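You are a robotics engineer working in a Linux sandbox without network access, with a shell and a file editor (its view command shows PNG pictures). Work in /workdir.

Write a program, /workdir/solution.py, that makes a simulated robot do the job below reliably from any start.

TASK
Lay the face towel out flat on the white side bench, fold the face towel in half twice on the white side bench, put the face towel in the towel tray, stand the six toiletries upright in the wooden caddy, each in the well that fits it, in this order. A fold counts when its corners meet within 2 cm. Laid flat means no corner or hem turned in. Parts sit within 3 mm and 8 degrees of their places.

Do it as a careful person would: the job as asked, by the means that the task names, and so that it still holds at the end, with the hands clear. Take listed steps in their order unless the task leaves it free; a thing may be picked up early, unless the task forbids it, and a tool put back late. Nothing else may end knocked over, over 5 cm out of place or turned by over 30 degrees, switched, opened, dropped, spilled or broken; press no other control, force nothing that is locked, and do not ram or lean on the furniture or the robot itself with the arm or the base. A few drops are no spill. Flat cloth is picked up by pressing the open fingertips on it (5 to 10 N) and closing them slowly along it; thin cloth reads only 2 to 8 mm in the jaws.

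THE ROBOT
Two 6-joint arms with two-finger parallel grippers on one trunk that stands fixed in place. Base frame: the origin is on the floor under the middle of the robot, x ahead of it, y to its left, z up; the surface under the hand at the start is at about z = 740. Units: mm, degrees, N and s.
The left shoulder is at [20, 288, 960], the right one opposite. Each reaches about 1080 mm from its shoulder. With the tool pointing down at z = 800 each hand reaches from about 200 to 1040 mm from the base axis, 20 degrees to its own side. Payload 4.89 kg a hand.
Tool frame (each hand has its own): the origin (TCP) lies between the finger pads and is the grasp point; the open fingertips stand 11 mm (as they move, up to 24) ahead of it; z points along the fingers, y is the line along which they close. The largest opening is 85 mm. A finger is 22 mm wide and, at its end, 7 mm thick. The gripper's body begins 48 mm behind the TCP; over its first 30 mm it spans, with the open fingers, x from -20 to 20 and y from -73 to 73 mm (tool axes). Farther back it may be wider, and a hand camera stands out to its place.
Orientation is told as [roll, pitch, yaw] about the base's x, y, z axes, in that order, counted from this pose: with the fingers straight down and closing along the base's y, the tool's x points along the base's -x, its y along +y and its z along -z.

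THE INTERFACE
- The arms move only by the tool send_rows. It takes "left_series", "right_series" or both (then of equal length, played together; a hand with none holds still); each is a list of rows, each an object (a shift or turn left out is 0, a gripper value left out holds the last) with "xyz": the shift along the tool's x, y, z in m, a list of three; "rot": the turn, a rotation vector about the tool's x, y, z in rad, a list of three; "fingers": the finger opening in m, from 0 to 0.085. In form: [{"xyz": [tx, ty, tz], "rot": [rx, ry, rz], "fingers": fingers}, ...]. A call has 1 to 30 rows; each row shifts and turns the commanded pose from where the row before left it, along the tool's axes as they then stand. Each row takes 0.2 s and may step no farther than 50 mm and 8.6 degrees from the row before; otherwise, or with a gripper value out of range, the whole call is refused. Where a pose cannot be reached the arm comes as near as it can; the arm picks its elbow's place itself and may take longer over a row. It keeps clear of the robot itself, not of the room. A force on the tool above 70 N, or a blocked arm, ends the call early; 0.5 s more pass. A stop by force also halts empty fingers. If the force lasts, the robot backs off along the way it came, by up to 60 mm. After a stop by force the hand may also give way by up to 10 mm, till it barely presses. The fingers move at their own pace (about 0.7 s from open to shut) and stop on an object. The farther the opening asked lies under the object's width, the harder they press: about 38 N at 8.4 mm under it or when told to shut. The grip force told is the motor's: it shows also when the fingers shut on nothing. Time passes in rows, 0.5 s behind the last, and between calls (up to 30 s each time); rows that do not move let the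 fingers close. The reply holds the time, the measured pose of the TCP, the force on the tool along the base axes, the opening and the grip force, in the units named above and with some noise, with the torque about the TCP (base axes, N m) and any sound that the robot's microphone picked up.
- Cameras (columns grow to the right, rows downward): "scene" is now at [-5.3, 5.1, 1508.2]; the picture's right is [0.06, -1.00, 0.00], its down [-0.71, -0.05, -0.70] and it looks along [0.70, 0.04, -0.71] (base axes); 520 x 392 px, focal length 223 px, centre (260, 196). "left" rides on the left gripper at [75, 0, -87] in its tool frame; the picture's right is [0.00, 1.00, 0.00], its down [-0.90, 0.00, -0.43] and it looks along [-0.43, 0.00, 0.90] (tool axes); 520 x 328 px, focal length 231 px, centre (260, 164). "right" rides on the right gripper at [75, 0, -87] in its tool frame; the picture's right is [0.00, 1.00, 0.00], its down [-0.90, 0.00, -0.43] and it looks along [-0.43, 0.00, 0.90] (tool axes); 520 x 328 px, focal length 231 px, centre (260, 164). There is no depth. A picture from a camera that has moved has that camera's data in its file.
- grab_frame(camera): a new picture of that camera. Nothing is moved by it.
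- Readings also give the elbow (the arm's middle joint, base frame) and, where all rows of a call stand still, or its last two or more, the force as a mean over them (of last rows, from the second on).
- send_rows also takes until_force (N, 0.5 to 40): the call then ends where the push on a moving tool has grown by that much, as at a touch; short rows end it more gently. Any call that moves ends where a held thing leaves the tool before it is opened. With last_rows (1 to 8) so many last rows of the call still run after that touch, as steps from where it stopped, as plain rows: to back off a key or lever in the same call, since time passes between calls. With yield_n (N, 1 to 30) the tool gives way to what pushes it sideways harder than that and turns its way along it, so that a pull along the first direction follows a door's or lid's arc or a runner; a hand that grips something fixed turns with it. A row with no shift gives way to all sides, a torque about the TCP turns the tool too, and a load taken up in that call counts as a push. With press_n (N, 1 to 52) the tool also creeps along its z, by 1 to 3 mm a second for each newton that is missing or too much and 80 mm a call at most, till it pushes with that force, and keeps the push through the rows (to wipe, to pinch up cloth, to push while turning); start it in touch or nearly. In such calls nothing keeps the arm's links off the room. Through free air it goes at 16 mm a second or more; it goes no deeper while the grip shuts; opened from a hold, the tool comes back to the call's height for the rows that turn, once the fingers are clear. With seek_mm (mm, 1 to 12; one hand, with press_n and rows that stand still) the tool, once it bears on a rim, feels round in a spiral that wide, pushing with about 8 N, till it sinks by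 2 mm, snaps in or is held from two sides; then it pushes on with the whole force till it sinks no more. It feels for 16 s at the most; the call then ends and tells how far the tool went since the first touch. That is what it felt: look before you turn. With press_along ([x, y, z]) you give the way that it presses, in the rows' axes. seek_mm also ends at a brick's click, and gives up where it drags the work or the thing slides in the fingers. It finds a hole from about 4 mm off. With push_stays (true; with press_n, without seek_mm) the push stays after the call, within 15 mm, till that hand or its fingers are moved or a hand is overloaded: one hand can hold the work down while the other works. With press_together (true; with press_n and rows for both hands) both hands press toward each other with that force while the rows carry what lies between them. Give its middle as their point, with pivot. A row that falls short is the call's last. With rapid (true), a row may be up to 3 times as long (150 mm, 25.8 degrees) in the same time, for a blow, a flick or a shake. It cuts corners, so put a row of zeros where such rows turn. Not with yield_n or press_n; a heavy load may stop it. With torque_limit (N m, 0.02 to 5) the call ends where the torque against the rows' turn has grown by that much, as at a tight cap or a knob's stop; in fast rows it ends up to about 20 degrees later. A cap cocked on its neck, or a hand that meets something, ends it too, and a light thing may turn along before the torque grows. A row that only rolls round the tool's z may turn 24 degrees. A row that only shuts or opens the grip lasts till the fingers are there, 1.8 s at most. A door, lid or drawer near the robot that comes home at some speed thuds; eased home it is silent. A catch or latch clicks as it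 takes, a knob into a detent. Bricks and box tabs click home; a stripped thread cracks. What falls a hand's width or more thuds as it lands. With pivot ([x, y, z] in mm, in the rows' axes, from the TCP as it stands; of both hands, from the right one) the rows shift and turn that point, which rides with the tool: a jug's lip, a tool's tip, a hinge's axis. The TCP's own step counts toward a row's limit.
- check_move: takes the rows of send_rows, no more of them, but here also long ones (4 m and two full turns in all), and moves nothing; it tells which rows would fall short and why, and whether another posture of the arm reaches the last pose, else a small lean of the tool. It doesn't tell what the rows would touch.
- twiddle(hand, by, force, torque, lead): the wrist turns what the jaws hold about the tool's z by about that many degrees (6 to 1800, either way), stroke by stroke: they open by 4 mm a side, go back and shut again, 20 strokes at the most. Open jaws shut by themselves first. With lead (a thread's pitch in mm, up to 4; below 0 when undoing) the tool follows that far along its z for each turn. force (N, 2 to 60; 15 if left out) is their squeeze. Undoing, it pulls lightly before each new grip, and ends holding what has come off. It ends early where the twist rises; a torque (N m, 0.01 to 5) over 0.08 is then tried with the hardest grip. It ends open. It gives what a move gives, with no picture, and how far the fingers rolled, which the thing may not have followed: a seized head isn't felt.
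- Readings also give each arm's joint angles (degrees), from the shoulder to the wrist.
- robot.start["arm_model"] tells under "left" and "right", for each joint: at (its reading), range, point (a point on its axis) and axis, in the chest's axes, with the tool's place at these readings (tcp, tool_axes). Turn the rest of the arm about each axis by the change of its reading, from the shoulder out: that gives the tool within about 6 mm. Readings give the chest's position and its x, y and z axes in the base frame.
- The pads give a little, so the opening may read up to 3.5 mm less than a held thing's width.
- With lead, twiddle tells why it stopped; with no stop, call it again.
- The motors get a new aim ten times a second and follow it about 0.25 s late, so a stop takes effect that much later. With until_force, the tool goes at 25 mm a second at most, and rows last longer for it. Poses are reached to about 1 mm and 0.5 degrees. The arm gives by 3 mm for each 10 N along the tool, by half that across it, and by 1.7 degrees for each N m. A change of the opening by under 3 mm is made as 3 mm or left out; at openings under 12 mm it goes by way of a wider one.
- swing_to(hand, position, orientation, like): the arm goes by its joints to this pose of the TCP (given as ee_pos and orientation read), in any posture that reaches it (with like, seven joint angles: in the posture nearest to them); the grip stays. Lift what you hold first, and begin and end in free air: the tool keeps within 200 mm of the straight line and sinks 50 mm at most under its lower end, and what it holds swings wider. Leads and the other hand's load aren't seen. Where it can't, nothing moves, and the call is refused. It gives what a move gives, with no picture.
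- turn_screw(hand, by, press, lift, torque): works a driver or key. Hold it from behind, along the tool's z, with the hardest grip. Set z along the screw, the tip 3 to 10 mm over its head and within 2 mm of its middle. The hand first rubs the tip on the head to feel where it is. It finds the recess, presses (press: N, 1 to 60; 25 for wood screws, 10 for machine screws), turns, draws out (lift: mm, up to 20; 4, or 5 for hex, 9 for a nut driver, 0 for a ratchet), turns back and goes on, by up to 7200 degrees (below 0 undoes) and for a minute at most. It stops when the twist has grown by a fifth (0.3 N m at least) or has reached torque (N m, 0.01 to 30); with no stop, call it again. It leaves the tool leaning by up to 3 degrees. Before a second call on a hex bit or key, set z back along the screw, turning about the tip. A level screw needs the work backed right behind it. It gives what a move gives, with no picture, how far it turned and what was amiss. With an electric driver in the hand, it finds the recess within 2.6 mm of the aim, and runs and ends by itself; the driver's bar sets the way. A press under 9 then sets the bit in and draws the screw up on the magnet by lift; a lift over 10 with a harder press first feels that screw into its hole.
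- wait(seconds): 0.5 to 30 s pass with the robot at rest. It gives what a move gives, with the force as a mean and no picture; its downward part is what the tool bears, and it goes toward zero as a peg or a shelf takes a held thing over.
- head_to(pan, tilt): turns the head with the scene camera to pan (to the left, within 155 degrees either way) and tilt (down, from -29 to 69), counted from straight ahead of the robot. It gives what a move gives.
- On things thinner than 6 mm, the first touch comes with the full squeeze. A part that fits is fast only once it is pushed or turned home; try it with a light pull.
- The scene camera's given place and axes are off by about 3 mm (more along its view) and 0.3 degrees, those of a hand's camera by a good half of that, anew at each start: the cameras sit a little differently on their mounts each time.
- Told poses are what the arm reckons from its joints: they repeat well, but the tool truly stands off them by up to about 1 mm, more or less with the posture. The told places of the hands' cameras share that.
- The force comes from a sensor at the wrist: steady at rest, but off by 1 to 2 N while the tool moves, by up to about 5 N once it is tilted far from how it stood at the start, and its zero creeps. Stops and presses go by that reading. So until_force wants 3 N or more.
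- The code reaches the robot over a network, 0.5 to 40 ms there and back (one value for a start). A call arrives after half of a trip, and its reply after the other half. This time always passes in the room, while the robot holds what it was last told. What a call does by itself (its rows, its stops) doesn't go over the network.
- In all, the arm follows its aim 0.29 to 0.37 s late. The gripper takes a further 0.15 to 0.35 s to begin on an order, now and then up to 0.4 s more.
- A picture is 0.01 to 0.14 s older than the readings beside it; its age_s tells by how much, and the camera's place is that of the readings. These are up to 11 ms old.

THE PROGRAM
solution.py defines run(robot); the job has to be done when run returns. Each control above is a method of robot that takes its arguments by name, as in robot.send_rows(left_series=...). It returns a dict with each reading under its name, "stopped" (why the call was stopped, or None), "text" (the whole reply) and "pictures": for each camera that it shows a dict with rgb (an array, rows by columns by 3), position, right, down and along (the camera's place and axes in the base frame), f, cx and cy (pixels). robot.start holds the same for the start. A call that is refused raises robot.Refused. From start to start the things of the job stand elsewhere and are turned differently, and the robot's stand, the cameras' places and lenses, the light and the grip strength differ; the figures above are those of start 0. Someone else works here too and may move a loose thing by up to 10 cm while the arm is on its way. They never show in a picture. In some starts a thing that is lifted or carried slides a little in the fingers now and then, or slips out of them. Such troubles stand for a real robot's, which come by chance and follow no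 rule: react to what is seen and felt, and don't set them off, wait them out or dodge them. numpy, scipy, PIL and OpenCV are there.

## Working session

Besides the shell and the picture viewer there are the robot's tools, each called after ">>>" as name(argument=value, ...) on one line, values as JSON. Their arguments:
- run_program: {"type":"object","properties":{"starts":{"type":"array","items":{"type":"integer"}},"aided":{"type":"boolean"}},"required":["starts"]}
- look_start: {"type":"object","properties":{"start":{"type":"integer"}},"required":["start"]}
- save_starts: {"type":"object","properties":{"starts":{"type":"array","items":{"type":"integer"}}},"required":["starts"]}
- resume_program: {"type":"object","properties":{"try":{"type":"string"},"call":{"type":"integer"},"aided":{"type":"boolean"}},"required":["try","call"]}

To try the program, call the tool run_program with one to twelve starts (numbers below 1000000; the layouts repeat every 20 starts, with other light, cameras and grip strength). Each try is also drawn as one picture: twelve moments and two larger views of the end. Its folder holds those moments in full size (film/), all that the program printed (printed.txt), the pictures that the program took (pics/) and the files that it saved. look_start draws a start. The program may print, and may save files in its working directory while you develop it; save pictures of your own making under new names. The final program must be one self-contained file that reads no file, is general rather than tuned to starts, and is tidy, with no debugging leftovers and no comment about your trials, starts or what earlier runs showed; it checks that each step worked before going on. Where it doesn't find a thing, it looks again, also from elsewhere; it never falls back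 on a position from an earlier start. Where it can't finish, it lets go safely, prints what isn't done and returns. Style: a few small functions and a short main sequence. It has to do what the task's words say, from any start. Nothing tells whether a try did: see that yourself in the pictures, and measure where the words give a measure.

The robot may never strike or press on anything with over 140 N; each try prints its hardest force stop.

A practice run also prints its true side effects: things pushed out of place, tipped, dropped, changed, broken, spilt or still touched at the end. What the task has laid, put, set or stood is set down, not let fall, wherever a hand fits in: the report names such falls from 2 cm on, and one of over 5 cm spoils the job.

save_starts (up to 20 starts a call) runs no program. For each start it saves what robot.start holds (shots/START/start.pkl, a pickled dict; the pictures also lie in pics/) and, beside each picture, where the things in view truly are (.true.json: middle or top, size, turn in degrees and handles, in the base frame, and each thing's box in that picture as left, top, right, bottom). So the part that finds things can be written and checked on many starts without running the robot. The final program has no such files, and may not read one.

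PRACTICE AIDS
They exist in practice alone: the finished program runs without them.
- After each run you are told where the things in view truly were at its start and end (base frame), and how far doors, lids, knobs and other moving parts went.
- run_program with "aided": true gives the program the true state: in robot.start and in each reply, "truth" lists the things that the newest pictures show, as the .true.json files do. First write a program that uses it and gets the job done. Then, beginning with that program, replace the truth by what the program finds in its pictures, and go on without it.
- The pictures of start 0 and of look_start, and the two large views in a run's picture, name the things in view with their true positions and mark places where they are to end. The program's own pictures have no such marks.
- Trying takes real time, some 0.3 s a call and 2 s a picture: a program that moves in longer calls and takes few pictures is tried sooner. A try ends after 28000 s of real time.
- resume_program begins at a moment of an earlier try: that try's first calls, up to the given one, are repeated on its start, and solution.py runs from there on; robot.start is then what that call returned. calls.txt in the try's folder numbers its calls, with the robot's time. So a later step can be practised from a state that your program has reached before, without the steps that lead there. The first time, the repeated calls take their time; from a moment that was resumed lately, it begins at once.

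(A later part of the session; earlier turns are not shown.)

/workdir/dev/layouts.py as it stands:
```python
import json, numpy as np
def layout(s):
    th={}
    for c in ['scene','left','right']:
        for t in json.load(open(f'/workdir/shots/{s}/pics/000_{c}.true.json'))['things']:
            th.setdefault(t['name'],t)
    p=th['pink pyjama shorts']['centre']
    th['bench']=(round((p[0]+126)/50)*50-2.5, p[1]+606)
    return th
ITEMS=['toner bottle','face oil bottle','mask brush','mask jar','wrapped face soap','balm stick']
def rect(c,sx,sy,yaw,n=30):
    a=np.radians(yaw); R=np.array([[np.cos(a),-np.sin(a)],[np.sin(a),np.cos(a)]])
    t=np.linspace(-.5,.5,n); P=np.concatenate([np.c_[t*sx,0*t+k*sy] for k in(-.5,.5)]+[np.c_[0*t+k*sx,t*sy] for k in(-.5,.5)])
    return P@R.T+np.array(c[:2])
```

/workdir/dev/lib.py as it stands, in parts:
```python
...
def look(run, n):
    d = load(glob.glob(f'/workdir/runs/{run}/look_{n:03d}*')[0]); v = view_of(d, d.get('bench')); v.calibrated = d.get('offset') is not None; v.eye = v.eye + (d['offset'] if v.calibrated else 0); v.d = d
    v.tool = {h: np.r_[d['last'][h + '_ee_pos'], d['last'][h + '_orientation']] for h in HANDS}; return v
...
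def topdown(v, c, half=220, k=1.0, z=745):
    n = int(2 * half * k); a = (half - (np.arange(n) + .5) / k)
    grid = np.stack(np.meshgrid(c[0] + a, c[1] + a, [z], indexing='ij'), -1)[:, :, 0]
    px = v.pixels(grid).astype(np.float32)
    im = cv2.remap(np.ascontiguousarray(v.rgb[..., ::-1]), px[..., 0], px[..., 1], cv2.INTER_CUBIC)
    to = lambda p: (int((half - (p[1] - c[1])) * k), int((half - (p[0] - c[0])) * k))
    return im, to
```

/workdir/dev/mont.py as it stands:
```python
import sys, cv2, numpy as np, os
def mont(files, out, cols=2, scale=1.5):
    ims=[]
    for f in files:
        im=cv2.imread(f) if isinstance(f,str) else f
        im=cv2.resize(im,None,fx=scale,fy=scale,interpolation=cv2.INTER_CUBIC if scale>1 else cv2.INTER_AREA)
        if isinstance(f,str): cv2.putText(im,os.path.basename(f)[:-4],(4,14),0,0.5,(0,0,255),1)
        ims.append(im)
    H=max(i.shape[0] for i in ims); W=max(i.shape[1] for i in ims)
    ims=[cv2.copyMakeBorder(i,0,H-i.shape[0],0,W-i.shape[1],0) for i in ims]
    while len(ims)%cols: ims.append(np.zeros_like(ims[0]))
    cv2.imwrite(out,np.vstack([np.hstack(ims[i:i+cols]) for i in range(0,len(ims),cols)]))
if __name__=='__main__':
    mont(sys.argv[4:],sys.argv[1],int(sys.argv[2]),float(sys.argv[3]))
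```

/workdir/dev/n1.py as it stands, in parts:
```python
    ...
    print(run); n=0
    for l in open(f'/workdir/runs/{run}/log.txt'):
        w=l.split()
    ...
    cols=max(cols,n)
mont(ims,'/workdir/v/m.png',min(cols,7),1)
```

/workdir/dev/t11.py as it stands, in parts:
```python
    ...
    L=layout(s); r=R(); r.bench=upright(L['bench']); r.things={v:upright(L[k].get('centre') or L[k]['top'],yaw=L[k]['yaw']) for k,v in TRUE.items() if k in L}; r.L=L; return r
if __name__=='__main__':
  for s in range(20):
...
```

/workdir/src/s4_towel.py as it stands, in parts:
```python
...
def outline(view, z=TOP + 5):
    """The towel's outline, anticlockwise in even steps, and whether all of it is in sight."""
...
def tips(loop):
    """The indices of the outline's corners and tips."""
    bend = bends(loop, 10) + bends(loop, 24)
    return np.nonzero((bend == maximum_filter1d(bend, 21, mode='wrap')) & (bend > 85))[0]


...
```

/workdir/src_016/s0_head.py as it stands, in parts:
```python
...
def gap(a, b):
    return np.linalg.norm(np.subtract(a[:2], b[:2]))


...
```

>>> run_program(starts=[0,1,4,9,10,12,17,18], aided=true)

```text
start 0: the program ran to its end; ended at 244 s after 154 calls; force stops 0; side effects: none; picture: runs/018_start0/film.png
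truly, at the start (base frame, mm): face towel middle [755.0, 33.0, 764.0], its own corners [[835.0, 60.0, 752.0], [758.0, 10.0, 743.0], [824.0, 15.0, 755.0], [662.0, 151.0, 743.0]], 22% lying open; towel tray top [813.0, 336.0, 744.0], turned -90.0 degrees; wooden caddy middle [914.0, -158.0, 751.0], turned 141.0 degrees; toner bottle middle [694.0, -362.0, 782.0], turned 114.0 degrees; face oil bottle middle [873.0, -344.0, 777.0], turned 35.0 degrees; mask brush middle [637.0, -190.0, 779.0], turned -2.0 degrees; mask jar middle [715.0, -221.0, 758.0], turned -31.0 degrees; wrapped face soap middle [618.0, -365.0, 759.0], turned 55.0 degrees; balm stick middle [608.0, -255.0, 767.0], turned 39.0 degrees; pink pyjama shorts middle [671.0, -566.0, 781.0], its own corners (two of the hem, then the upper outer ends) [[627.0, -551.0, 745.0], [635.0, -662.0, 746.0], [748.0, -666.0, 745.0], [770.0, -537.0, 747.0]], the middle of its top edge [699.0, -632.0, 745.0], 17% lying open; washing basket middle [675.0, -586.0, 780.0], turned -90.0 degrees
truly, at the end (base frame, mm): face towel middle [648.0, 138.0, 746.0], its own corners [[578.0, 291.0, 749.0], [574.0, 296.0, 743.0], [578.0, -18.0, 743.0], [578.0, -16.0, 757.0]], 51% lying open; white side bench top [798.0, 40.0, 740.0], turned 90.0 degrees; towel tray top [910.0, 437.0, 744.0], turned -90.0 degrees; wooden caddy middle [914.0, -158.0, 751.0], turned 141.0 degrees; toner bottle middle [694.0, -362.0, 782.0], turned 114.0 degrees; face oil bottle middle [873.0, -344.0, 777.0], turned 35.0 degrees; mask brush middle [637.0, -190.0, 779.0], turned -2.0 degrees; mask jar middle [715.0, -221.0, 758.0], turned -31.0 degrees; wrapped face soap middle [618.0, -365.0, 759.0], turned 55.0 degrees; balm stick middle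 [608.0, -255.0, 767.0], turned 39.0 degrees; light switch rocker middle [1036.0, 350.0, 1143.0], turned to 7.0 degrees (shut -7.0, open 7.0)
truly, parts that move: light switch rocker turns from -7 (shut) to 7 (open) degrees: 7 at the start, 7 to 7 on the way, 7 at the end

start 1: the program ran to its end; ended at 299 s after 196 calls; force stops 0; side effects: none; picture: runs/018_start1/film.png
truly, at the start (base frame, mm): face towel middle [647.0, -55.0, 763.0], its own corners [[729.0, 26.0, 744.0], [657.0, -91.0, 743.0], [708.0, -101.0, 743.0], [542.0, 57.0, 744.0]], 24% lying open; towel tray top [763.0, 239.0, 744.0], turned -86.0 degrees; wooden caddy middle [826.0, -278.0, 751.0], turned -109.0 degrees; toner bottle middle [567.0, -400.0, 782.0], turned -86.0 degrees; face oil bottle middle [489.0, -520.0, 777.0], turned 83.0 degrees; mask brush middle [531.0, -474.0, 779.0], turned 2.0 degrees; mask jar middle [691.0, -459.0, 758.0], turned -110.0 degrees; wrapped face soap middle [611.0, -318.0, 759.0], turned -40.0 degrees; balm stick middle [578.0, -456.0, 767.0], turned 165.0 degrees; pink pyjama shorts middle [571.0, -666.0, 781.0], its own corners (two of the hem, then the upper outer ends) [[527.0, -651.0, 745.0], [535.0, -762.0, 746.0], [648.0, -766.0, 745.0], [671.0, -637.0, 747.0]], the middle of its top edge [600.0, -732.0, 745.0], 17% lying open; washing basket middle [575.0, -686.0, 780.0], turned -90.0 degrees; towel tray middle [763.0, 239.0, 751.0], turned -86.0 degrees; light switch rocker middle [935.0, 250.0, 1143.0], turned to 7.0 degrees (shut -7.0, open 7.0)
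truly, at the end (base frame, mm): face towel middle [766.0, 242.0, 757.0], its own corners [[679.0, 311.0, 747.0], [679.0, 302.0, 769.0], [695.0, 313.0, 760.0], [690.0, 316.0, 754.0]], 27% lying open; white side bench top [698.0, -60.0, 740.0], turned 90.0 degrees; towel tray top [765.0, 239.0, 744.0], turned -86.0 degrees; wooden caddy middle [826.0, -278.0, 751.0], turned -109.0 degrees; toner bottle middle [567.0, -400.0, 782.0], turned -86.0 degrees; mask brush middle [531.0, -474.0, 779.0], turned 2.0 degrees; mask jar middle [691.0, -459.0, 758.0], turned -110.0 degrees; wrapped face soap middle [611.0, -318.0, 759.0], turned -40.0 degrees; balm stick middle [578.0, -456.0, 767.0], turned 165.0 degrees; towel tray middle [765.0, 239.0, 751.0], turned -86.0 degrees
truly, parts that move: light switch rocker turns from -7 (shut) to 7 (open) degrees: 7 at the start, 7 to 7 on the way, 7 at the end; door lever turns from 0 (shut) to 40 (open) degrees: -0 at the start, -0 to -0 on the way, -0 at the end

start 4: the program ran to its end; ended at 246 s after 163 calls; force stops 0; side effects: none; picture: runs/018_start4/film.png
truly, at the start (base frame, mm): face towel middle [739.0, -6.0, 763.0], its own corners [[849.0, 35.0, 745.0], [737.0, -40.0, 744.0], [785.0, -70.0, 751.0], [670.0, 133.0, 743.0]], 23% lying open; towel tray top [831.0, 294.0, 744.0], turned -89.0 degrees; wooden caddy middle [852.0, -219.0, 751.0], turned 82.0 degrees; toner bottle middle [737.0, -368.0, 782.0], turned -167.0 degrees; face oil bottle middle [600.0, -412.0, 777.0], turned 85.0 degrees; mask brush middle [716.0, -302.0, 779.0], turned -171.0 degrees; mask jar middle [551.0, -208.0, 758.0], turned 18.0 degrees; wrapped face soap middle [854.0, -399.0, 759.0], turned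 85.0 degrees; balm stick middle [663.0, -462.0, 767.0], turned 125.0 degrees; pink pyjama shorts middle [621.0, -616.0, 781.0], its own corners (two of the hem, then the upper outer ends) [[577.0, -601.0, 745.0], [585.0, -712.0, 746.0], [698.0, -716.0, 745.0], [720.0, -587.0, 747.0]], the middle of its top edge [649.0, -682.0, 745.0], 17% lying open; washing basket middle [625.0, -636.0, 780.0], turned -90.0 degrees; towel tray middle [831.0, 294.0, 751.0], turned -89.0 degrees; light switch rocker middle [986.0, 300.0, 1143.0], turned to 7.0 degrees (shut -7.0, open 7.0)
truly, at the end (base frame, mm): face towel middle [832.0, 159.0, 757.0], its own corners [[770.0, 243.0, 754.0], [774.0, 246.0, 760.0], [774.0, 230.0, 766.0], [749.0, 242.0, 749.0]], 26% lying open; white side bench top [748.0, -10.0, 740.0], turned 90.0 degrees; towel tray top [837.0, 153.0, 744.0], turned -90.0 degrees; wooden caddy middle [852.0, -219.0, 751.0], turned 82.0 degrees; toner bottle middle [737.0, -368.0, 782.0], turned -167.0 degrees; face oil bottle middle [600.0, -412.0, 777.0], turned 85.0 degrees; mask brush middle [716.0, -302.0, 779.0], turned -171.0 degrees; mask jar middle [551.0, -208.0, 758.0], turned 18.0 degrees; wrapped face soap middle [854.0, -399.0, 759.0], turned 85.0 degrees; balm stick middle [663.0, -462.0, 767.0], turned 125.0 degrees; light switch rocker middle [986.0, 300.0, 1143.0], turned to 7.0 degrees (shut -7.0, open 7.0); towel tray middle [837.0, 153.0, 751.0], turned -90.0 degrees
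truly, parts that move: light switch rocker turns from -7 (shut) to 7 (open) degrees: 7 at the start, 7 to 7 on the way, 7 at the end; door lever turns from 0 (shut) to 40 (open) degrees: -0 at the start, -0 to -0 on the way, -0 at the end

start 9: the program ran to its end; ended at 211 s after 141 calls; force stops 0; side effects: none; picture: runs/018_start9/film.png
truly, at the start (base frame, mm): face towel middle [692.0, -16.0, 762.0], its own corners [[791.0, 45.0, 746.0], [694.0, -43.0, 743.0], [760.0, -49.0, 743.0], [599.0, 102.0, 743.0]], 24% lying open; white side bench top [747.0, 40.0, 740.0], turned 90.0 degrees; towel tray top [662.0, 314.0, 744.0], turned -90.0 degrees; wooden caddy middle [896.0, -307.0, 751.0], turned 117.0 degrees; toner bottle middle [618.0, -179.0, 782.0], turned -67.0 degrees; face oil bottle middle [652.0, -275.0, 777.0], turned -135.0 degrees; mask brush middle [587.0, -403.0, 779.0], turned 78.0 degrees; mask jar middle [583.0, -313.0, 758.0], turned 26.0 degrees; wrapped face soap middle [727.0, -381.0, 759.0], turned 16.0 degrees; balm stick middle [748.0, -222.0, 767.0], turned -11.0 degrees; pink pyjama shorts middle [621.0, -566.0, 781.0], its own corners (two of the hem, then the upper outer ends) [[577.0, -551.0, 745.0], [585.0, -662.0, 746.0], [698.0, -666.0, 745.0], [721.0, -537.0, 747.0]], the middle of its top edge [649.0, -632.0, 745.0], 17% lying open; washing basket middle [625.0, -586.0, 780.0], turned -90.0 degrees; towel tray middle [662.0, 314.0, 751.0], turned -90.0 degrees
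truly, at the end (base frame, mm): face towel middle [599.0, 152.0, 753.0], its own corners [[536.0, 227.0, 760.0], [529.0, 229.0, 754.0], [522.0, 238.0, 743.0], [514.0, 203.0, 760.0]], 28% lying open; white side bench top [747.0, 40.0, 740.0], turned 90.0 degrees; towel tray top [860.0, 431.0, 744.0], turned -90.0 degrees; wooden caddy middle [896.0, -307.0, 751.0], turned 117.0 degrees; toner bottle middle [618.0, -179.0, 782.0], turned -67.0 degrees; face oil bottle middle [652.0, -275.0, 777.0], turned -135.0 degrees; mask brush middle [587.0, -403.0, 779.0], turned 78.0 degrees; mask jar middle [583.0, -313.0, 758.0], turned 26.0 degrees; wrapped face soap middle [727.0, -381.0, 759.0], turned 16.0 degrees; balm stick middle [748.0, -222.0, 767.0], turned -11.0 degrees; light switch rocker middle [985.0, 350.0, 1143.0], turned to 7.0 degrees (shut -7.0, open 7.0)
truly, parts that move: light switch rocker turns from -7 (shut) to 7 (open) degrees: 7 at the start, 7 to 7 on the way, 7 at the end

start 10: the program ran to its end; ended at 227 s after 138 calls; force stops 0; side effects: none; picture: runs/018_start10/film.png
truly, at the start (base frame, mm): face towel middle [755.0, -46.0, 762.0], its own corners [[835.0, 39.0, 744.0], [767.0, -82.0, 743.0], [831.0, -65.0, 751.0], [647.0, 58.0, 743.0]], 24% lying open; white side bench top [848.0, -60.0, 740.0], turned 90.0 degrees; towel tray top [842.0, 270.0, 744.0], turned -88.0 degrees; wooden caddy middle [968.0, -467.0, 751.0], turned 4.0 degrees; toner bottle middle [734.0, -399.0, 782.0], turned -139.0 degrees; face oil bottle middle [786.0, -501.0, 777.0], turned -141.0 degrees; mask brush middle [792.0, -250.0, 779.0], turned 4.0 degrees; mask jar middle [998.0, -251.0, 758.0], turned -150.0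 degrees; wrapped face soap middle [650.0, -478.0, 759.0], turned 25.0 degrees; balm stick middle [721.0, -255.0, 767.0], turned 110.0 degrees; pink pyjama shorts middle [721.0, -666.0, 781.0], its own corners (two of the hem, then the upper outer ends) [[677.0, -651.0, 745.0], [685.0, -762.0, 746.0], [798.0, -766.0, 745.0], [821.0, -637.0, 747.0]], the middle of its top edge [750.0, -732.0, 745.0], 17% lying open; washing basket middle [725.0, -686.0, 780.0], turned -90.0 degrees; towel tray middle [842.0, 270.0, 751.0], turned -88.0 degrees
truly, at the end (base frame, mm): face towel middle [710.0, 19.0, 746.0], its own corners [[629.0, 177.0, 743.0], [643.0, 172.0, 749.0], [643.0, -135.0, 750.0], [626.0, -140.0, 744.0]], 55% lying open; white side bench top [848.0, -60.0, 740.0], turned 90.0 degrees; towel tray top [963.0, 340.0, 744.0], turned -90.0 degrees; wooden caddy middle [968.0, -467.0, 751.0], turned 4.0 degrees; toner bottle middle [734.0, -399.0, 782.0], turned -139.0 degrees; face oil bottle middle [786.0, -501.0, 777.0], turned -141.0 degrees; mask brush middle [792.0, -250.0, 779.0], turned 4.0 degrees; mask jar middle [998.0, -251.0, 758.0], turned -150.0 degrees; wrapped face soap middle [650.0, -478.0, 759.0], turned 25.0 degrees; balm stick middle [721.0, -255.0, 767.0], turned 110.0 degrees; light switch rocker middle [1085.0, 250.0, 1143.0], turned to 7.0 degrees (shut -7.0, open 7.0)
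truly, parts that move: light switch rocker turns from -7 (shut) to 7 (open) degrees: 7 at the start, 7 to 7 on the way, 7 at the end

start 12: the program ran to its end; ended at 261 s after 169 calls; force stops 0; side effects: none; picture: runs/018_start12/film.png
truly, at the start (base frame, mm): face towel middle [768.0, 145.0, 763.0], its own corners [[858.0, 218.0, 745.0], [775.0, 111.0, 744.0], [831.0, 105.0, 747.0], [665.0, 258.0, 743.0]], 23% lying open; white side bench top [797.0, 90.0, 740.0], turned 90.0 degrees; towel tray top [847.0, 381.0, 744.0], turned -87.0 degrees; wooden caddy middle [830.0, -196.0, 751.0], turned -175.0 degrees; toner bottle middle [594.0, -240.0, 782.0], turned -134.0 degrees; face oil bottle middle [736.0, -307.0, 777.0], turned 25.0 degrees; mask brush middle [659.0, -232.0, 779.0], turned -125.0 degrees; mask jar middle [869.0, -315.0, 758.0], turned 54.0 degrees; wrapped face soap middle [647.0, -148.0, 759.0], turned 82.0 degrees; balm stick middle [642.0, -359.0, 767.0], turned 41.0 degrees; towel tray middle [847.0, 381.0, 751.0], turned -87.0 degrees; pink pyjama shorts middle [671.0, -516.0, 781.0], its own corners (two of the hem, then the upper outer ends) [[627.0, -501.0, 745.0], [635.0, -612.0, 746.0], [748.0, -616.0, 745.0], [770.0, -487.0, 747.0]], the middle of its top edge [699.0, -582.0, 745.0], 17% lying open; washing basket middle [675.0, -536.0, 780.0], turned -90.0 degrees
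truly, at the end (base frame, mm): face towel middle [871.0, 214.0, 757.0], its own corners [[797.0, 283.0, 754.0], [805.0, 289.0, 760.0], [793.0, 276.0, 765.0], [775.0, 284.0, 747.0]], 27% lying open; white side bench top [797.0, 90.0, 740.0], turned 90.0 degrees; towel tray top [880.0, 214.0, 744.0], turned -89.0 degrees; wooden caddy middle [830.0, -196.0, 751.0], turned -175.0 degrees; toner bottle middle [594.0, -240.0, 782.0], turned -134.0 degrees; face oil bottle middle [736.0, -307.0, 777.0], turned 25.0 degrees; mask brush middle [659.0, -232.0, 779.0], turned -125.0 degrees; mask jar middle [869.0, -315.0, 758.0], turned 54.0 degrees; wrapped face soap middle [647.0, -148.0, 759.0], turned 82.0 degrees; balm stick middle [642.0, -359.0, 767.0], turned 41.0 degrees; light switch rocker middle [1036.0, 400.0, 1143.0], turned to 7.0 degrees (shut -7.0, open 7.0); towel tray middle [880.0, 214.0, 751.0], turned -89.0 degrees
truly, parts that move: light switch rocker turns from -7 (shut) to 7 (open) degrees: 7 at the start, 7 to 7 on the way, 7 at the end; door lever turns from 0 (shut) to 40 (open) degrees: -0 at the start, -0 to -0 on the way, -0 at the end

start 17: the program ran to its end; ended at 357 s after 222 calls; force stops 0; side effects: none; picture: runs/018_start17/film.png
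truly, at the start (base frame, mm): face towel middle [743.0, 132.0, 764.0], its own corners [[825.0, 162.0, 745.0], [747.0, 110.0, 743.0], [808.0, 108.0, 769.0], [649.0, 248.0, 744.0]], 22% lying open; white side bench top [797.0, 90.0, 740.0], turned 90.0 degrees; towel tray top [814.0, 394.0, 744.0], turned -64.0 degrees; wooden caddy middle [903.0, -137.0, 751.0], turned -150.0 degrees; toner bottle middle [677.0, -150.0, 782.0], turned -148.0 degrees; face oil bottle middle [659.0, -361.0, 777.0], turned 102.0 degrees; mask brush middle [598.0, -128.0, 779.0], turned 133.0 degrees; mask jar middle [724.0, -230.0, 758.0], turned -33.0 degrees; wrapped face soap middle [610.0, -227.0, 759.0], turned -50.0 degrees; balm stick middle [856.0, -289.0, 767.0], turned 136.0 degrees; towel tray middle [814.0, 394.0, 751.0], turned -64.0 degrees; pink pyjama shorts middle [671.0, -516.0, 781.0], its own corners (two of the hem, then the upper outer ends) [[627.0, -501.0, 745.0], [635.0, -612.0, 746.0], [748.0, -616.0, 745.0], [770.0, -487.0, 747.0]], the middle of its top edge [699.0, -582.0, 745.0], 17% lying open; washing basket middle [675.0, -536.0, 780.0], turned -90.0 degrees
truly, at the end (base frame, mm): face towel middle [729.0, 168.0, 743.0], its own corners [[577.0, 321.0, 743.0], [881.0, 328.0, 746.0], [893.0, 17.0, 749.0], [575.0, 6.0, 743.0]], 100% lying open; white side bench top [797.0, 90.0, 740.0], turned 90.0 degrees; towel tray top [910.0, 484.0, 744.0], turned -90.0 degrees; wooden caddy middle [903.0, -137.0, 751.0], turned -150.0 degrees; toner bottle middle [677.0, -150.0, 782.0], turned -148.0 degrees; face oil bottle middle [659.0, -361.0, 777.0], turned 102.0 degrees; mask brush middle [598.0, -128.0, 779.0], turned 133.0 degrees; mask jar middle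 [724.0, -230.0, 758.0], turned -33.0 degrees; wrapped face soap middle [610.0, -227.0, 759.0], turned -50.0 degrees; balm stick middle [856.0, -289.0, 767.0], turned 136.0 degrees; light switch rocker middle [1036.0, 400.0, 1143.0], turned to 7.0 degrees (shut -7.0, open 7.0)
truly, parts that move: light switch rocker turns from -7 (shut) to 7 (open) degrees: 7 at the start, 7 to 7 on the way, 7 at the end

start 18: the program ran to its end; ended at 295 s after 187 calls; force stops 0; side effects: none; picture: runs/018_start18/film.png
truly, at the start (base frame, mm): face towel middle [734.0, 118.0, 763.0], its own corners [[817.0, 192.0, 747.0], [747.0, 86.0, 743.0], [802.0, 85.0, 753.0], [619.0, 216.0, 743.0]], 24% lying open; white side bench top [747.0, 40.0, 740.0], turned 90.0 degrees; towel tray top [741.0, 335.0, 744.0], turned -107.0 degrees; wooden caddy middle [853.0, -195.0, 751.0], turned -89.0 degrees; toner bottle middle [576.0, -263.0, 782.0], turned -118.0 degrees; face oil bottle middle [857.0, -362.0, 777.0], turned 58.0 degrees; mask brush middle [594.0, -417.0, 779.0], turned -173.0 degrees; mask jar middle [723.0, -282.0, 758.0], turned -76.0 degrees; wrapped face soap middle [557.0, -186.0, 759.0], turned 59.0 degrees; balm stick middle [663.0, -403.0, 767.0], turned -156.0 degrees; pink pyjama shorts middle [621.0, -566.0, 781.0], its own corners (two of the hem, then the upper outer ends) [[577.0, -551.0, 745.0], [585.0, -662.0, 746.0], [698.0, -666.0, 745.0], [721.0, -537.0, 747.0]], the middle of its top edge [649.0, -632.0, 745.0], 17% lying open; washing basket middle [625.0, -586.0, 780.0], turned -90.0 degrees; towel tray middle [741.0, 335.0, 751.0], turned -107.0 degrees
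truly, at the end (base frame, mm): face towel middle [741.0, 338.0, 757.0], its own corners [[694.0, 429.0, 753.0], [696.0, 433.0, 760.0], [679.0, 421.0, 766.0], [684.0, 434.0, 747.0]], 26% lying open; white side bench top [747.0, 40.0, 740.0], turned 90.0 degrees; towel tray top [744.0, 337.0, 744.0], turned -106.0 degrees; wooden caddy middle [853.0, -195.0, 751.0], turned -89.0 degrees; toner bottle middle [576.0, -263.0, 782.0], turned -118.0 degrees; face oil bottle middle [857.0, -362.0, 777.0], turned 58.0 degrees; mask brush middle [594.0, -417.0, 779.0], turned -173.0 degrees; mask jar middle [723.0, -282.0, 758.0], turned -76.0 degrees; wrapped face soap middle [557.0, -186.0, 759.0], turned 59.0 degrees; balm stick middle [663.0, -403.0, 767.0], turned -156.0 degrees; towel tray middle [744.0, 337.0, 751.0], turned -106.0 degrees; light switch rocker middle [985.0, 350.0, 1143.0], turned to 7.0 degrees (shut -7.0, open 7.0)
truly, parts that move: door lever turns from 0 (shut) to 40 (open) degrees: -0 at the start, -0 to -0 on the way, -0 at the end; light switch rocker turns from -7 (shut) to 7 (open) degrees: 7 at the start, 7 to 7 on the way, 7 at the end
```

```bash
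cd /workdir/dev && cat > t7.py <<'E'
from lib import *
def looks(run):
    """per decisive look: n, truth, shape, stage, events after"""
    out=[]; n=None; cur=None
    for l in open(f'/workdir/runs/{run}/log.txt'):
        w=l.split()
        if w[1]=='look': n=int(w[2])
        if w[1]=='towel': cur=dict(n=n,t=eval(w[3]) if w[3]!='None' else None,pin=[],before=None,edge=[],clock=w[0])
        if w[1]=='shape': cur['shape']=' '.join(w[2:4])
        if w[1]=='stage': cur['stage']=int(w[2]); cur['done']=int(w[3]); out.append(cur)
        if w[1]=='pinched' and out: out[-1]['pin'].append((w[2][0],float(w[3]),eval(w[4])))
        if w[1]=='edge' and out: out[-1]['edge'].append(w[3] if w[2]!='0' else 'x')
        if w[1]=='before' and out: out[-1]['before']=w[2:]
    return out
def offs(t):
    C=np.array(t[0]); o=np.argsort(C[:,2])
    if t[1]>0.4: # strip: pair corners
        L=C[np.argsort(-C[:,1])]; return 'L%s R%s'%tuple(tuple((p[np.argmax(p[:,2])]-p[np.argmin(p[:,2])]).tolist()) for p in (L[:2],L[2:]))
    return '%s spread %.0f'%(str((C[o[1:]]-C[o[0]]).tolist()).replace(' ',''),max(gap(a,b) for a in C for b in C))
def tile(run,s,half=180,k=0.6):
    v=look(run,s['n']); loop,_=outline(v); c=loop.mean(0)
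    im,to=topdown(v,c,half,k,745); im=np.clip((im/255.)**0.8*1.15*255,0,255).astype(np.uint8)
    if s['t']:
        for i,c in enumerate(s['t'][0]): cv2.circle(im,to(c),1,(0,0,255),-1)
    for h,w,p in s['pin']: cv2.circle(im,to(p),2,(0,255,255),-1); cv2.putText(im,'%s%.0f'%(h.upper(),w),to(p),0,.4,(0,255,255))
    cv2.putText(im,run[9:]+' %s s%d'%(s['t'] and s['t'][1],s['stage']),(2,12),0,.42,(255,0,0)); return im
if __name__=='__main__':
  ims=[]; cols=int(sys.argv[1]); runs=[r.split('/')[-1] for a in sys.argv[2:] for r in sorted(glob.glob('/workdir/runs/'+a))]
  for run in runs:
    S=looks(run); print(run[9:],' '.join('%s:%d%s'%(s['t'] and s['t'][1],s['stage'],'!'*any(p[1]<1.5 for p in s['pin'])) for s in S))
    for k,s in enumerate(S):
        if k and S[k-1]['done']>0 and s['t']: print('    ',S[k-1]['done'],'->',s['stage'],s['shape'],'w',[p[1] for p in S[k-1]['pin']],'e',','.join(S[k-1]['edge']),offs(s['t']))
    if cols:
        row=[tile(run,s) for s in S[-cols:]]; ims+=row+[np.zeros_like(row[0])]*(cols-len(row))
  if cols: mont(ims,'/workdir/v/m.png',cols*max(1,8//cols),1)
E
python3 t7.py 4 '018*'
```

```text
0 0.22:0 0.75:0 0.85:0 0.99:1 0.5:2 0.51:0
     1 -> 2 [323,160,318,157] 6.6 w [4.5, 3.8] e -5.5,-2.5,11.0,8.0 L(4, -5, 6) R(8, 8, 17)
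     2 -> 0 [323,158,315,160] 11.5 w [5.6] e 3.0 L(4, -5, 6) R(0, 2, 14)
1 0.24:0! 0.24:0 0.85:0 1:1 0.52:2 0.27:3 0.26:4
     1 -> 2 [321,157,320,165] 6.8 w [4.5, 4.5] e -1.0,0.50,5.5,0.50 L(4, -1, 12) R(10, 12, 6)
     2 -> 3 [158,158,157,167] 5.9 w [6.3] e -0.50,6.0 [[3,-1,8],[9,-4,13],[-1,-9,22]] spread 11
     3 -> 4 [156,165,159,167] 7.0 w [16.1] e 5.0 [[12,4,7],[16,1,13],[0,-9,22]] spread 19
10 0.24:0 0.79:0 0.99:0 1:1 0.55:0
     1 -> 0 [323,172,313,167] 5.6 w [3.9, 5.2] e -2.5,-3.0,8.0,4.5 L(14, -5, 6) R(17, 5, 6)
12 0.23:0 0.66:0 1:1 0.52:2 0.27:3 0.27:0
     1 -> 2 [322,154,319,161] 4.8 w [4.3, 3.7] e -6.0,-7.5,7.5,8.0 L(3, -6, 14) R(12, 3, 6)
     2 -> 3 [156,162,160,161] 7.3 w [10.5] e 1.0,5.0 [[0,-6,7],[10,1,12],[-3,-12,18]] spread 18
     3 -> 0 [148,187,162,166] 5.3 w [10.5] e 2.0 [[22,-1,7],[30,5,13],[18,-8,18]] spread 30
17 0.22:0 0.81:0 1:1 1:1 0.99:1 0.99:1 0.99:1 1:1 1:1 1:1 1:1 1:0
     1 -> 1 [317,312,317,320] 5.1 w [3.6] e -4.5 L(309, -3, 5) R(317, -4, 7)
     1 -> 1 [317,309,317,321] 4.9 w [4.0] e -2.0 L(307, -2, 7) R(317, -1, 6)
     1 -> 1 [317,305,317,322] 5.1 w [6.0] e -1.5 L(305, 0, 7) R(318, 1, 6)
     1 -> 1 [316,304,317,323] 5.1 w [4.0] e -1.5 L(303, 2, 7) R(318, 4, 6)
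     1 -> 1 [316,303,317,323] 4.9 w [6.8] e -2.0 L(303, 3, 7) R(318, 5, 6)
     1 -> 1 [316,303,317,324] 5.5 w [6.5] e -1.5 L(303, 3, 7) R(317, 6, 6)
     1 -> 1 [316,309,318,321] 4.6 w [4.3] e -1.0 L(306, 4, 4) R(317, 6, 6)
     1 -> 1 [316,303,317,323] 5.0 w [3.6] e -2.5 L(304, 6, 6) R(318, 7, 6)
     1 -> 0 [316,303,317,323] 5.2 w [3.1] e -1.5 L(304, 7, 3) R(318, 11, 6)
18 0.24:0 0.66:0 1:1 0.51:2 0.25:3 0.26:4
     1 -> 2 [324,158,318,160] 5.5 w [2.9, 6.0] e -2.5,-1.5,7.0,2.5 L(4, -4, 6) R(10, 3, 6)
     2 -> 3 [156,161,162,158] 6.1 w [10.1] e 2.5,4.5 [[5,-3,6],[11,4,12],[0,-11,18]] spread 19
     3 -> 4 [153,167,162,156] 4.6 w [16.8] e 1.0 [[12,-2,6],[12,2,13],[-1,-15,19]] spread 21
4 0.23:0 0.88:0 1:1 0.52:2 0.26:3 0.26:0
     1 -> 2 [323,161,323,159] 4.1 w [3.1, 4.1] e -3.0,-3.5,9.0,5.5 L(12, -2, 6) R(8, 0, 6)
     2 -> 3 [158,162,165,156] 4.2 w [6.8] e 4.0,5.5 [[12,-3,6],[17,0,14],[13,-28,20]] spread 31
     3 -> 0 [154,183,165,158] 8.1 w [10.5] e 1.0 [[21,1,5],[25,4,11],[25,-12,17]] spread 28
9 0.24:0 0.93:0 0.99:1 0.51:2 0.28:0
     1 -> 2 [325,160,320,163] 4.3 w [4.1, 4.4] e 2.0,-4.5,7.0,0.50 L(11, -9, 17) R(15, 1, 6)
     2 -> 0 [166,164,169,164] 9.8 w [10.7] e 3.0,4.5 [[7,-9,11],[14,-11,17],[-8,-35,17]] spread 36
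```

View /workdir/v/m.png

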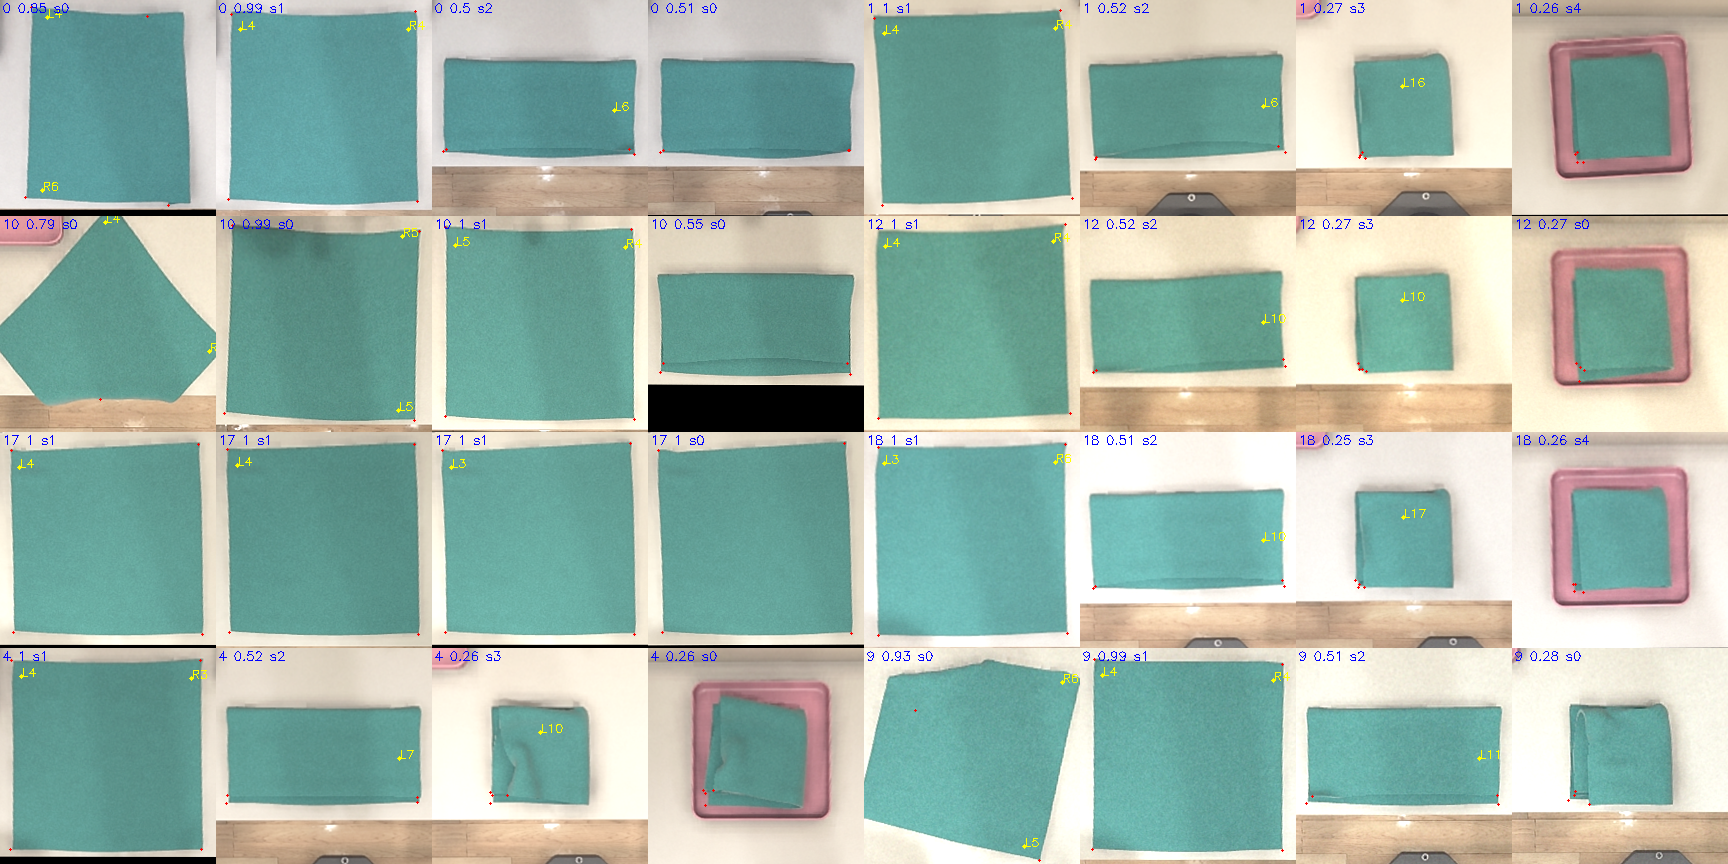

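```bash
cd /workdir/dev && grep -A14 -m1 "stage 1 1" ../runs/018_start17/log.txt | cut -c1-170; cat > t8.py <<'E'
from t7 import *
for run in [r.split('/')[-1] for a in sys.argv[1:] for r in sorted(glob.glob('/workdir/runs/'+a))]:
    S=looks(run)
    for a,b in zip(S,S[1:]):
        if a['done']==1 and a['before'] and a['before'][0]!='None':
            T,M,B=(np.array(x[0]) for x in (a['t'],eval(a['before'][0]),b['t'])); tips={x[0]:eval(x[1:]) for x in a['before'][1:3]}; w2=eval(a['before'][3])
            far=np.argsort(-T[:,0])[:2]; near=np.argsort(T[:,0])[:2]
            for h,w,p in sorted(a['pin']):
                f=far[np.argmin(abs(T[far,1]-p[1]))]; n=near[np.argmin(abs(T[near,1]-p[1]))]
                print(run[9:],h,'w',w,w2[h=='r'],'g %.0f'%(T[f,0]-p[0]),'aside %.0f'%abs(T[f,1]-p[1]),'z0',T[f,2],'held',(M[f]-tips[h]).round(),'flap %.0f'%(tips[h][0]-B[f,0]),'tip-near %.0f'%(tips[h][0]-B[n,0]),'nearmoved',M[n,0]-T[n,0],B[n,0]-M[n,0],'err',B[f]-B[n])
E
python3 t8.py '018*'
```

```text
142/259 stage 1 1
145/261 move None l[888,533,934,0.00,0.00,-90.1] r[889,-211,934,0.00,0.00,-89.9] l[-0.28,-0.18,-0.33] r[-1.1,-0.10,-1.5]
145/261 travel 59.5 1
148/263 move None l[879,303,832,-3.0,0.00,-90.1] l[-0.03,1.3,-0.53]
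149/264 look 28 left
149/264 edge 9 -4.5
151/267 move None l[883,303,770,-3.0,0.00,-90.1] l[-0.23,-0.98,0.17]
156/275 pinched left 3.6 [863,302,767,-3.0,0.00,-90.1] [0.80,0.10,6.0] None
156/276 travel -10.6 1
158/281 move None r[879,18.5,832,-0.35,1.4,-89.9] r[-1.1,-19.5,7.7]
162/289 move None l[886,302,884,-3.2,0.00,-90.3] r[880,-1.1,947,-0.20,1.2,-89.9] l[-0.30,0.00,-95.6] r[-1.2,-0.10,-104]
165/291 move None l[771,161,1090,0.00,10.0,0.00] r[771,-159,1090,0.00,10.0,0.00] l[-0.69,1.2,-0.40] r[0.11,-1.2,0.00]
166/292 look 29 left
166/292 towel False ([[579,321,743],[888,318,748],[888,3,750],[571,7,743]],1,750)
167/293 move None l[744,161,1130,0.00,6.0,0.00] r[744,-159,1130,0.00,6.0,0.00] l[-0.01,-0.00,0.10] r[-0.31,-0.30,-0.10]
0 l w 3.8 2.8 g 26 aside 14 z0 754 held [-18  12  17] flap 28 tip-near 32 nearmoved 5 0 err [ 4 -5  6]
0 r w 4.5 3.8 g 29 aside 12 z0 743 held [ -2. -11.   3.] flap 23 tip-near 31 nearmoved 4 0 err [ 8  8 17]
1 l w 4.5 3.8 g 26 aside 16 z0 747 held [ 0 16  1] flap 29 tip-near 33 nearmoved 2 0 err [ 4 -1 12]
1 r w 4.5 3.8 g 30 aside 9 z0 743 held [-12  -2  13] flap 20 tip-near 30 nearmoved 2 0 err [10 12  6]
10 l w 5.2 2.9 g 29 aside 18 z0 746 held [-9 11 10] flap 16 tip-near 30 nearmoved 4 0 err [14 -5  6]
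10 r w 3.9 3.6 g 30 aside 9 z0 749 held [-10  -8  12] flap 13 tip-near 30 nearmoved 5 0 err [17  5  6]
12 l w 4.3 4.0 g 30 aside 11 z0 743 held [ 1 11  0] flap 29 tip-near 32 nearmoved 3 0 err [ 3 -6 14]
12 r w 3.7 2.8 g 28 aside 19 z0 753 held [-11. -16.  12.] flap 18 tip-near 30 nearmoved 6 0 err [12  3  6]
18 l w 2.9 2.9 g 27 aside 10 z0 746 held [-16   4  16] flap 30 tip-near 34 nearmoved 3 0 err [ 4 -4  6]
18 r w 6.0 2.9 g 29 aside 16 z0 752 held [-13. -15.  13.] flap 20 tip-near 30 nearmoved 3 0 err [10  3  6]
4 l w 4.1 3.1 g 28 aside 17 z0 746 held [-9 22  9] flap 21 tip-near 33 nearmoved 4 0 err [12 -2  6]
4 r w 3.1 2.4 g 29 aside 15 z0 752 held [-14. -14.  14.] flap 22 tip-near 30 nearmoved 5 0 err [8 0 6]
9 l w 4.4 4.4 g 27 aside 14 z0 744 held [1 5 2] flap 22 tip-near 33 nearmoved 2 0 err [11 -9 17]
9 r w 4.1 3.0 g 27 aside 14 z0 751 held [-11. -13.  11.] flap 16 tip-near 31 nearmoved 0 0 err [15  1  6]
```

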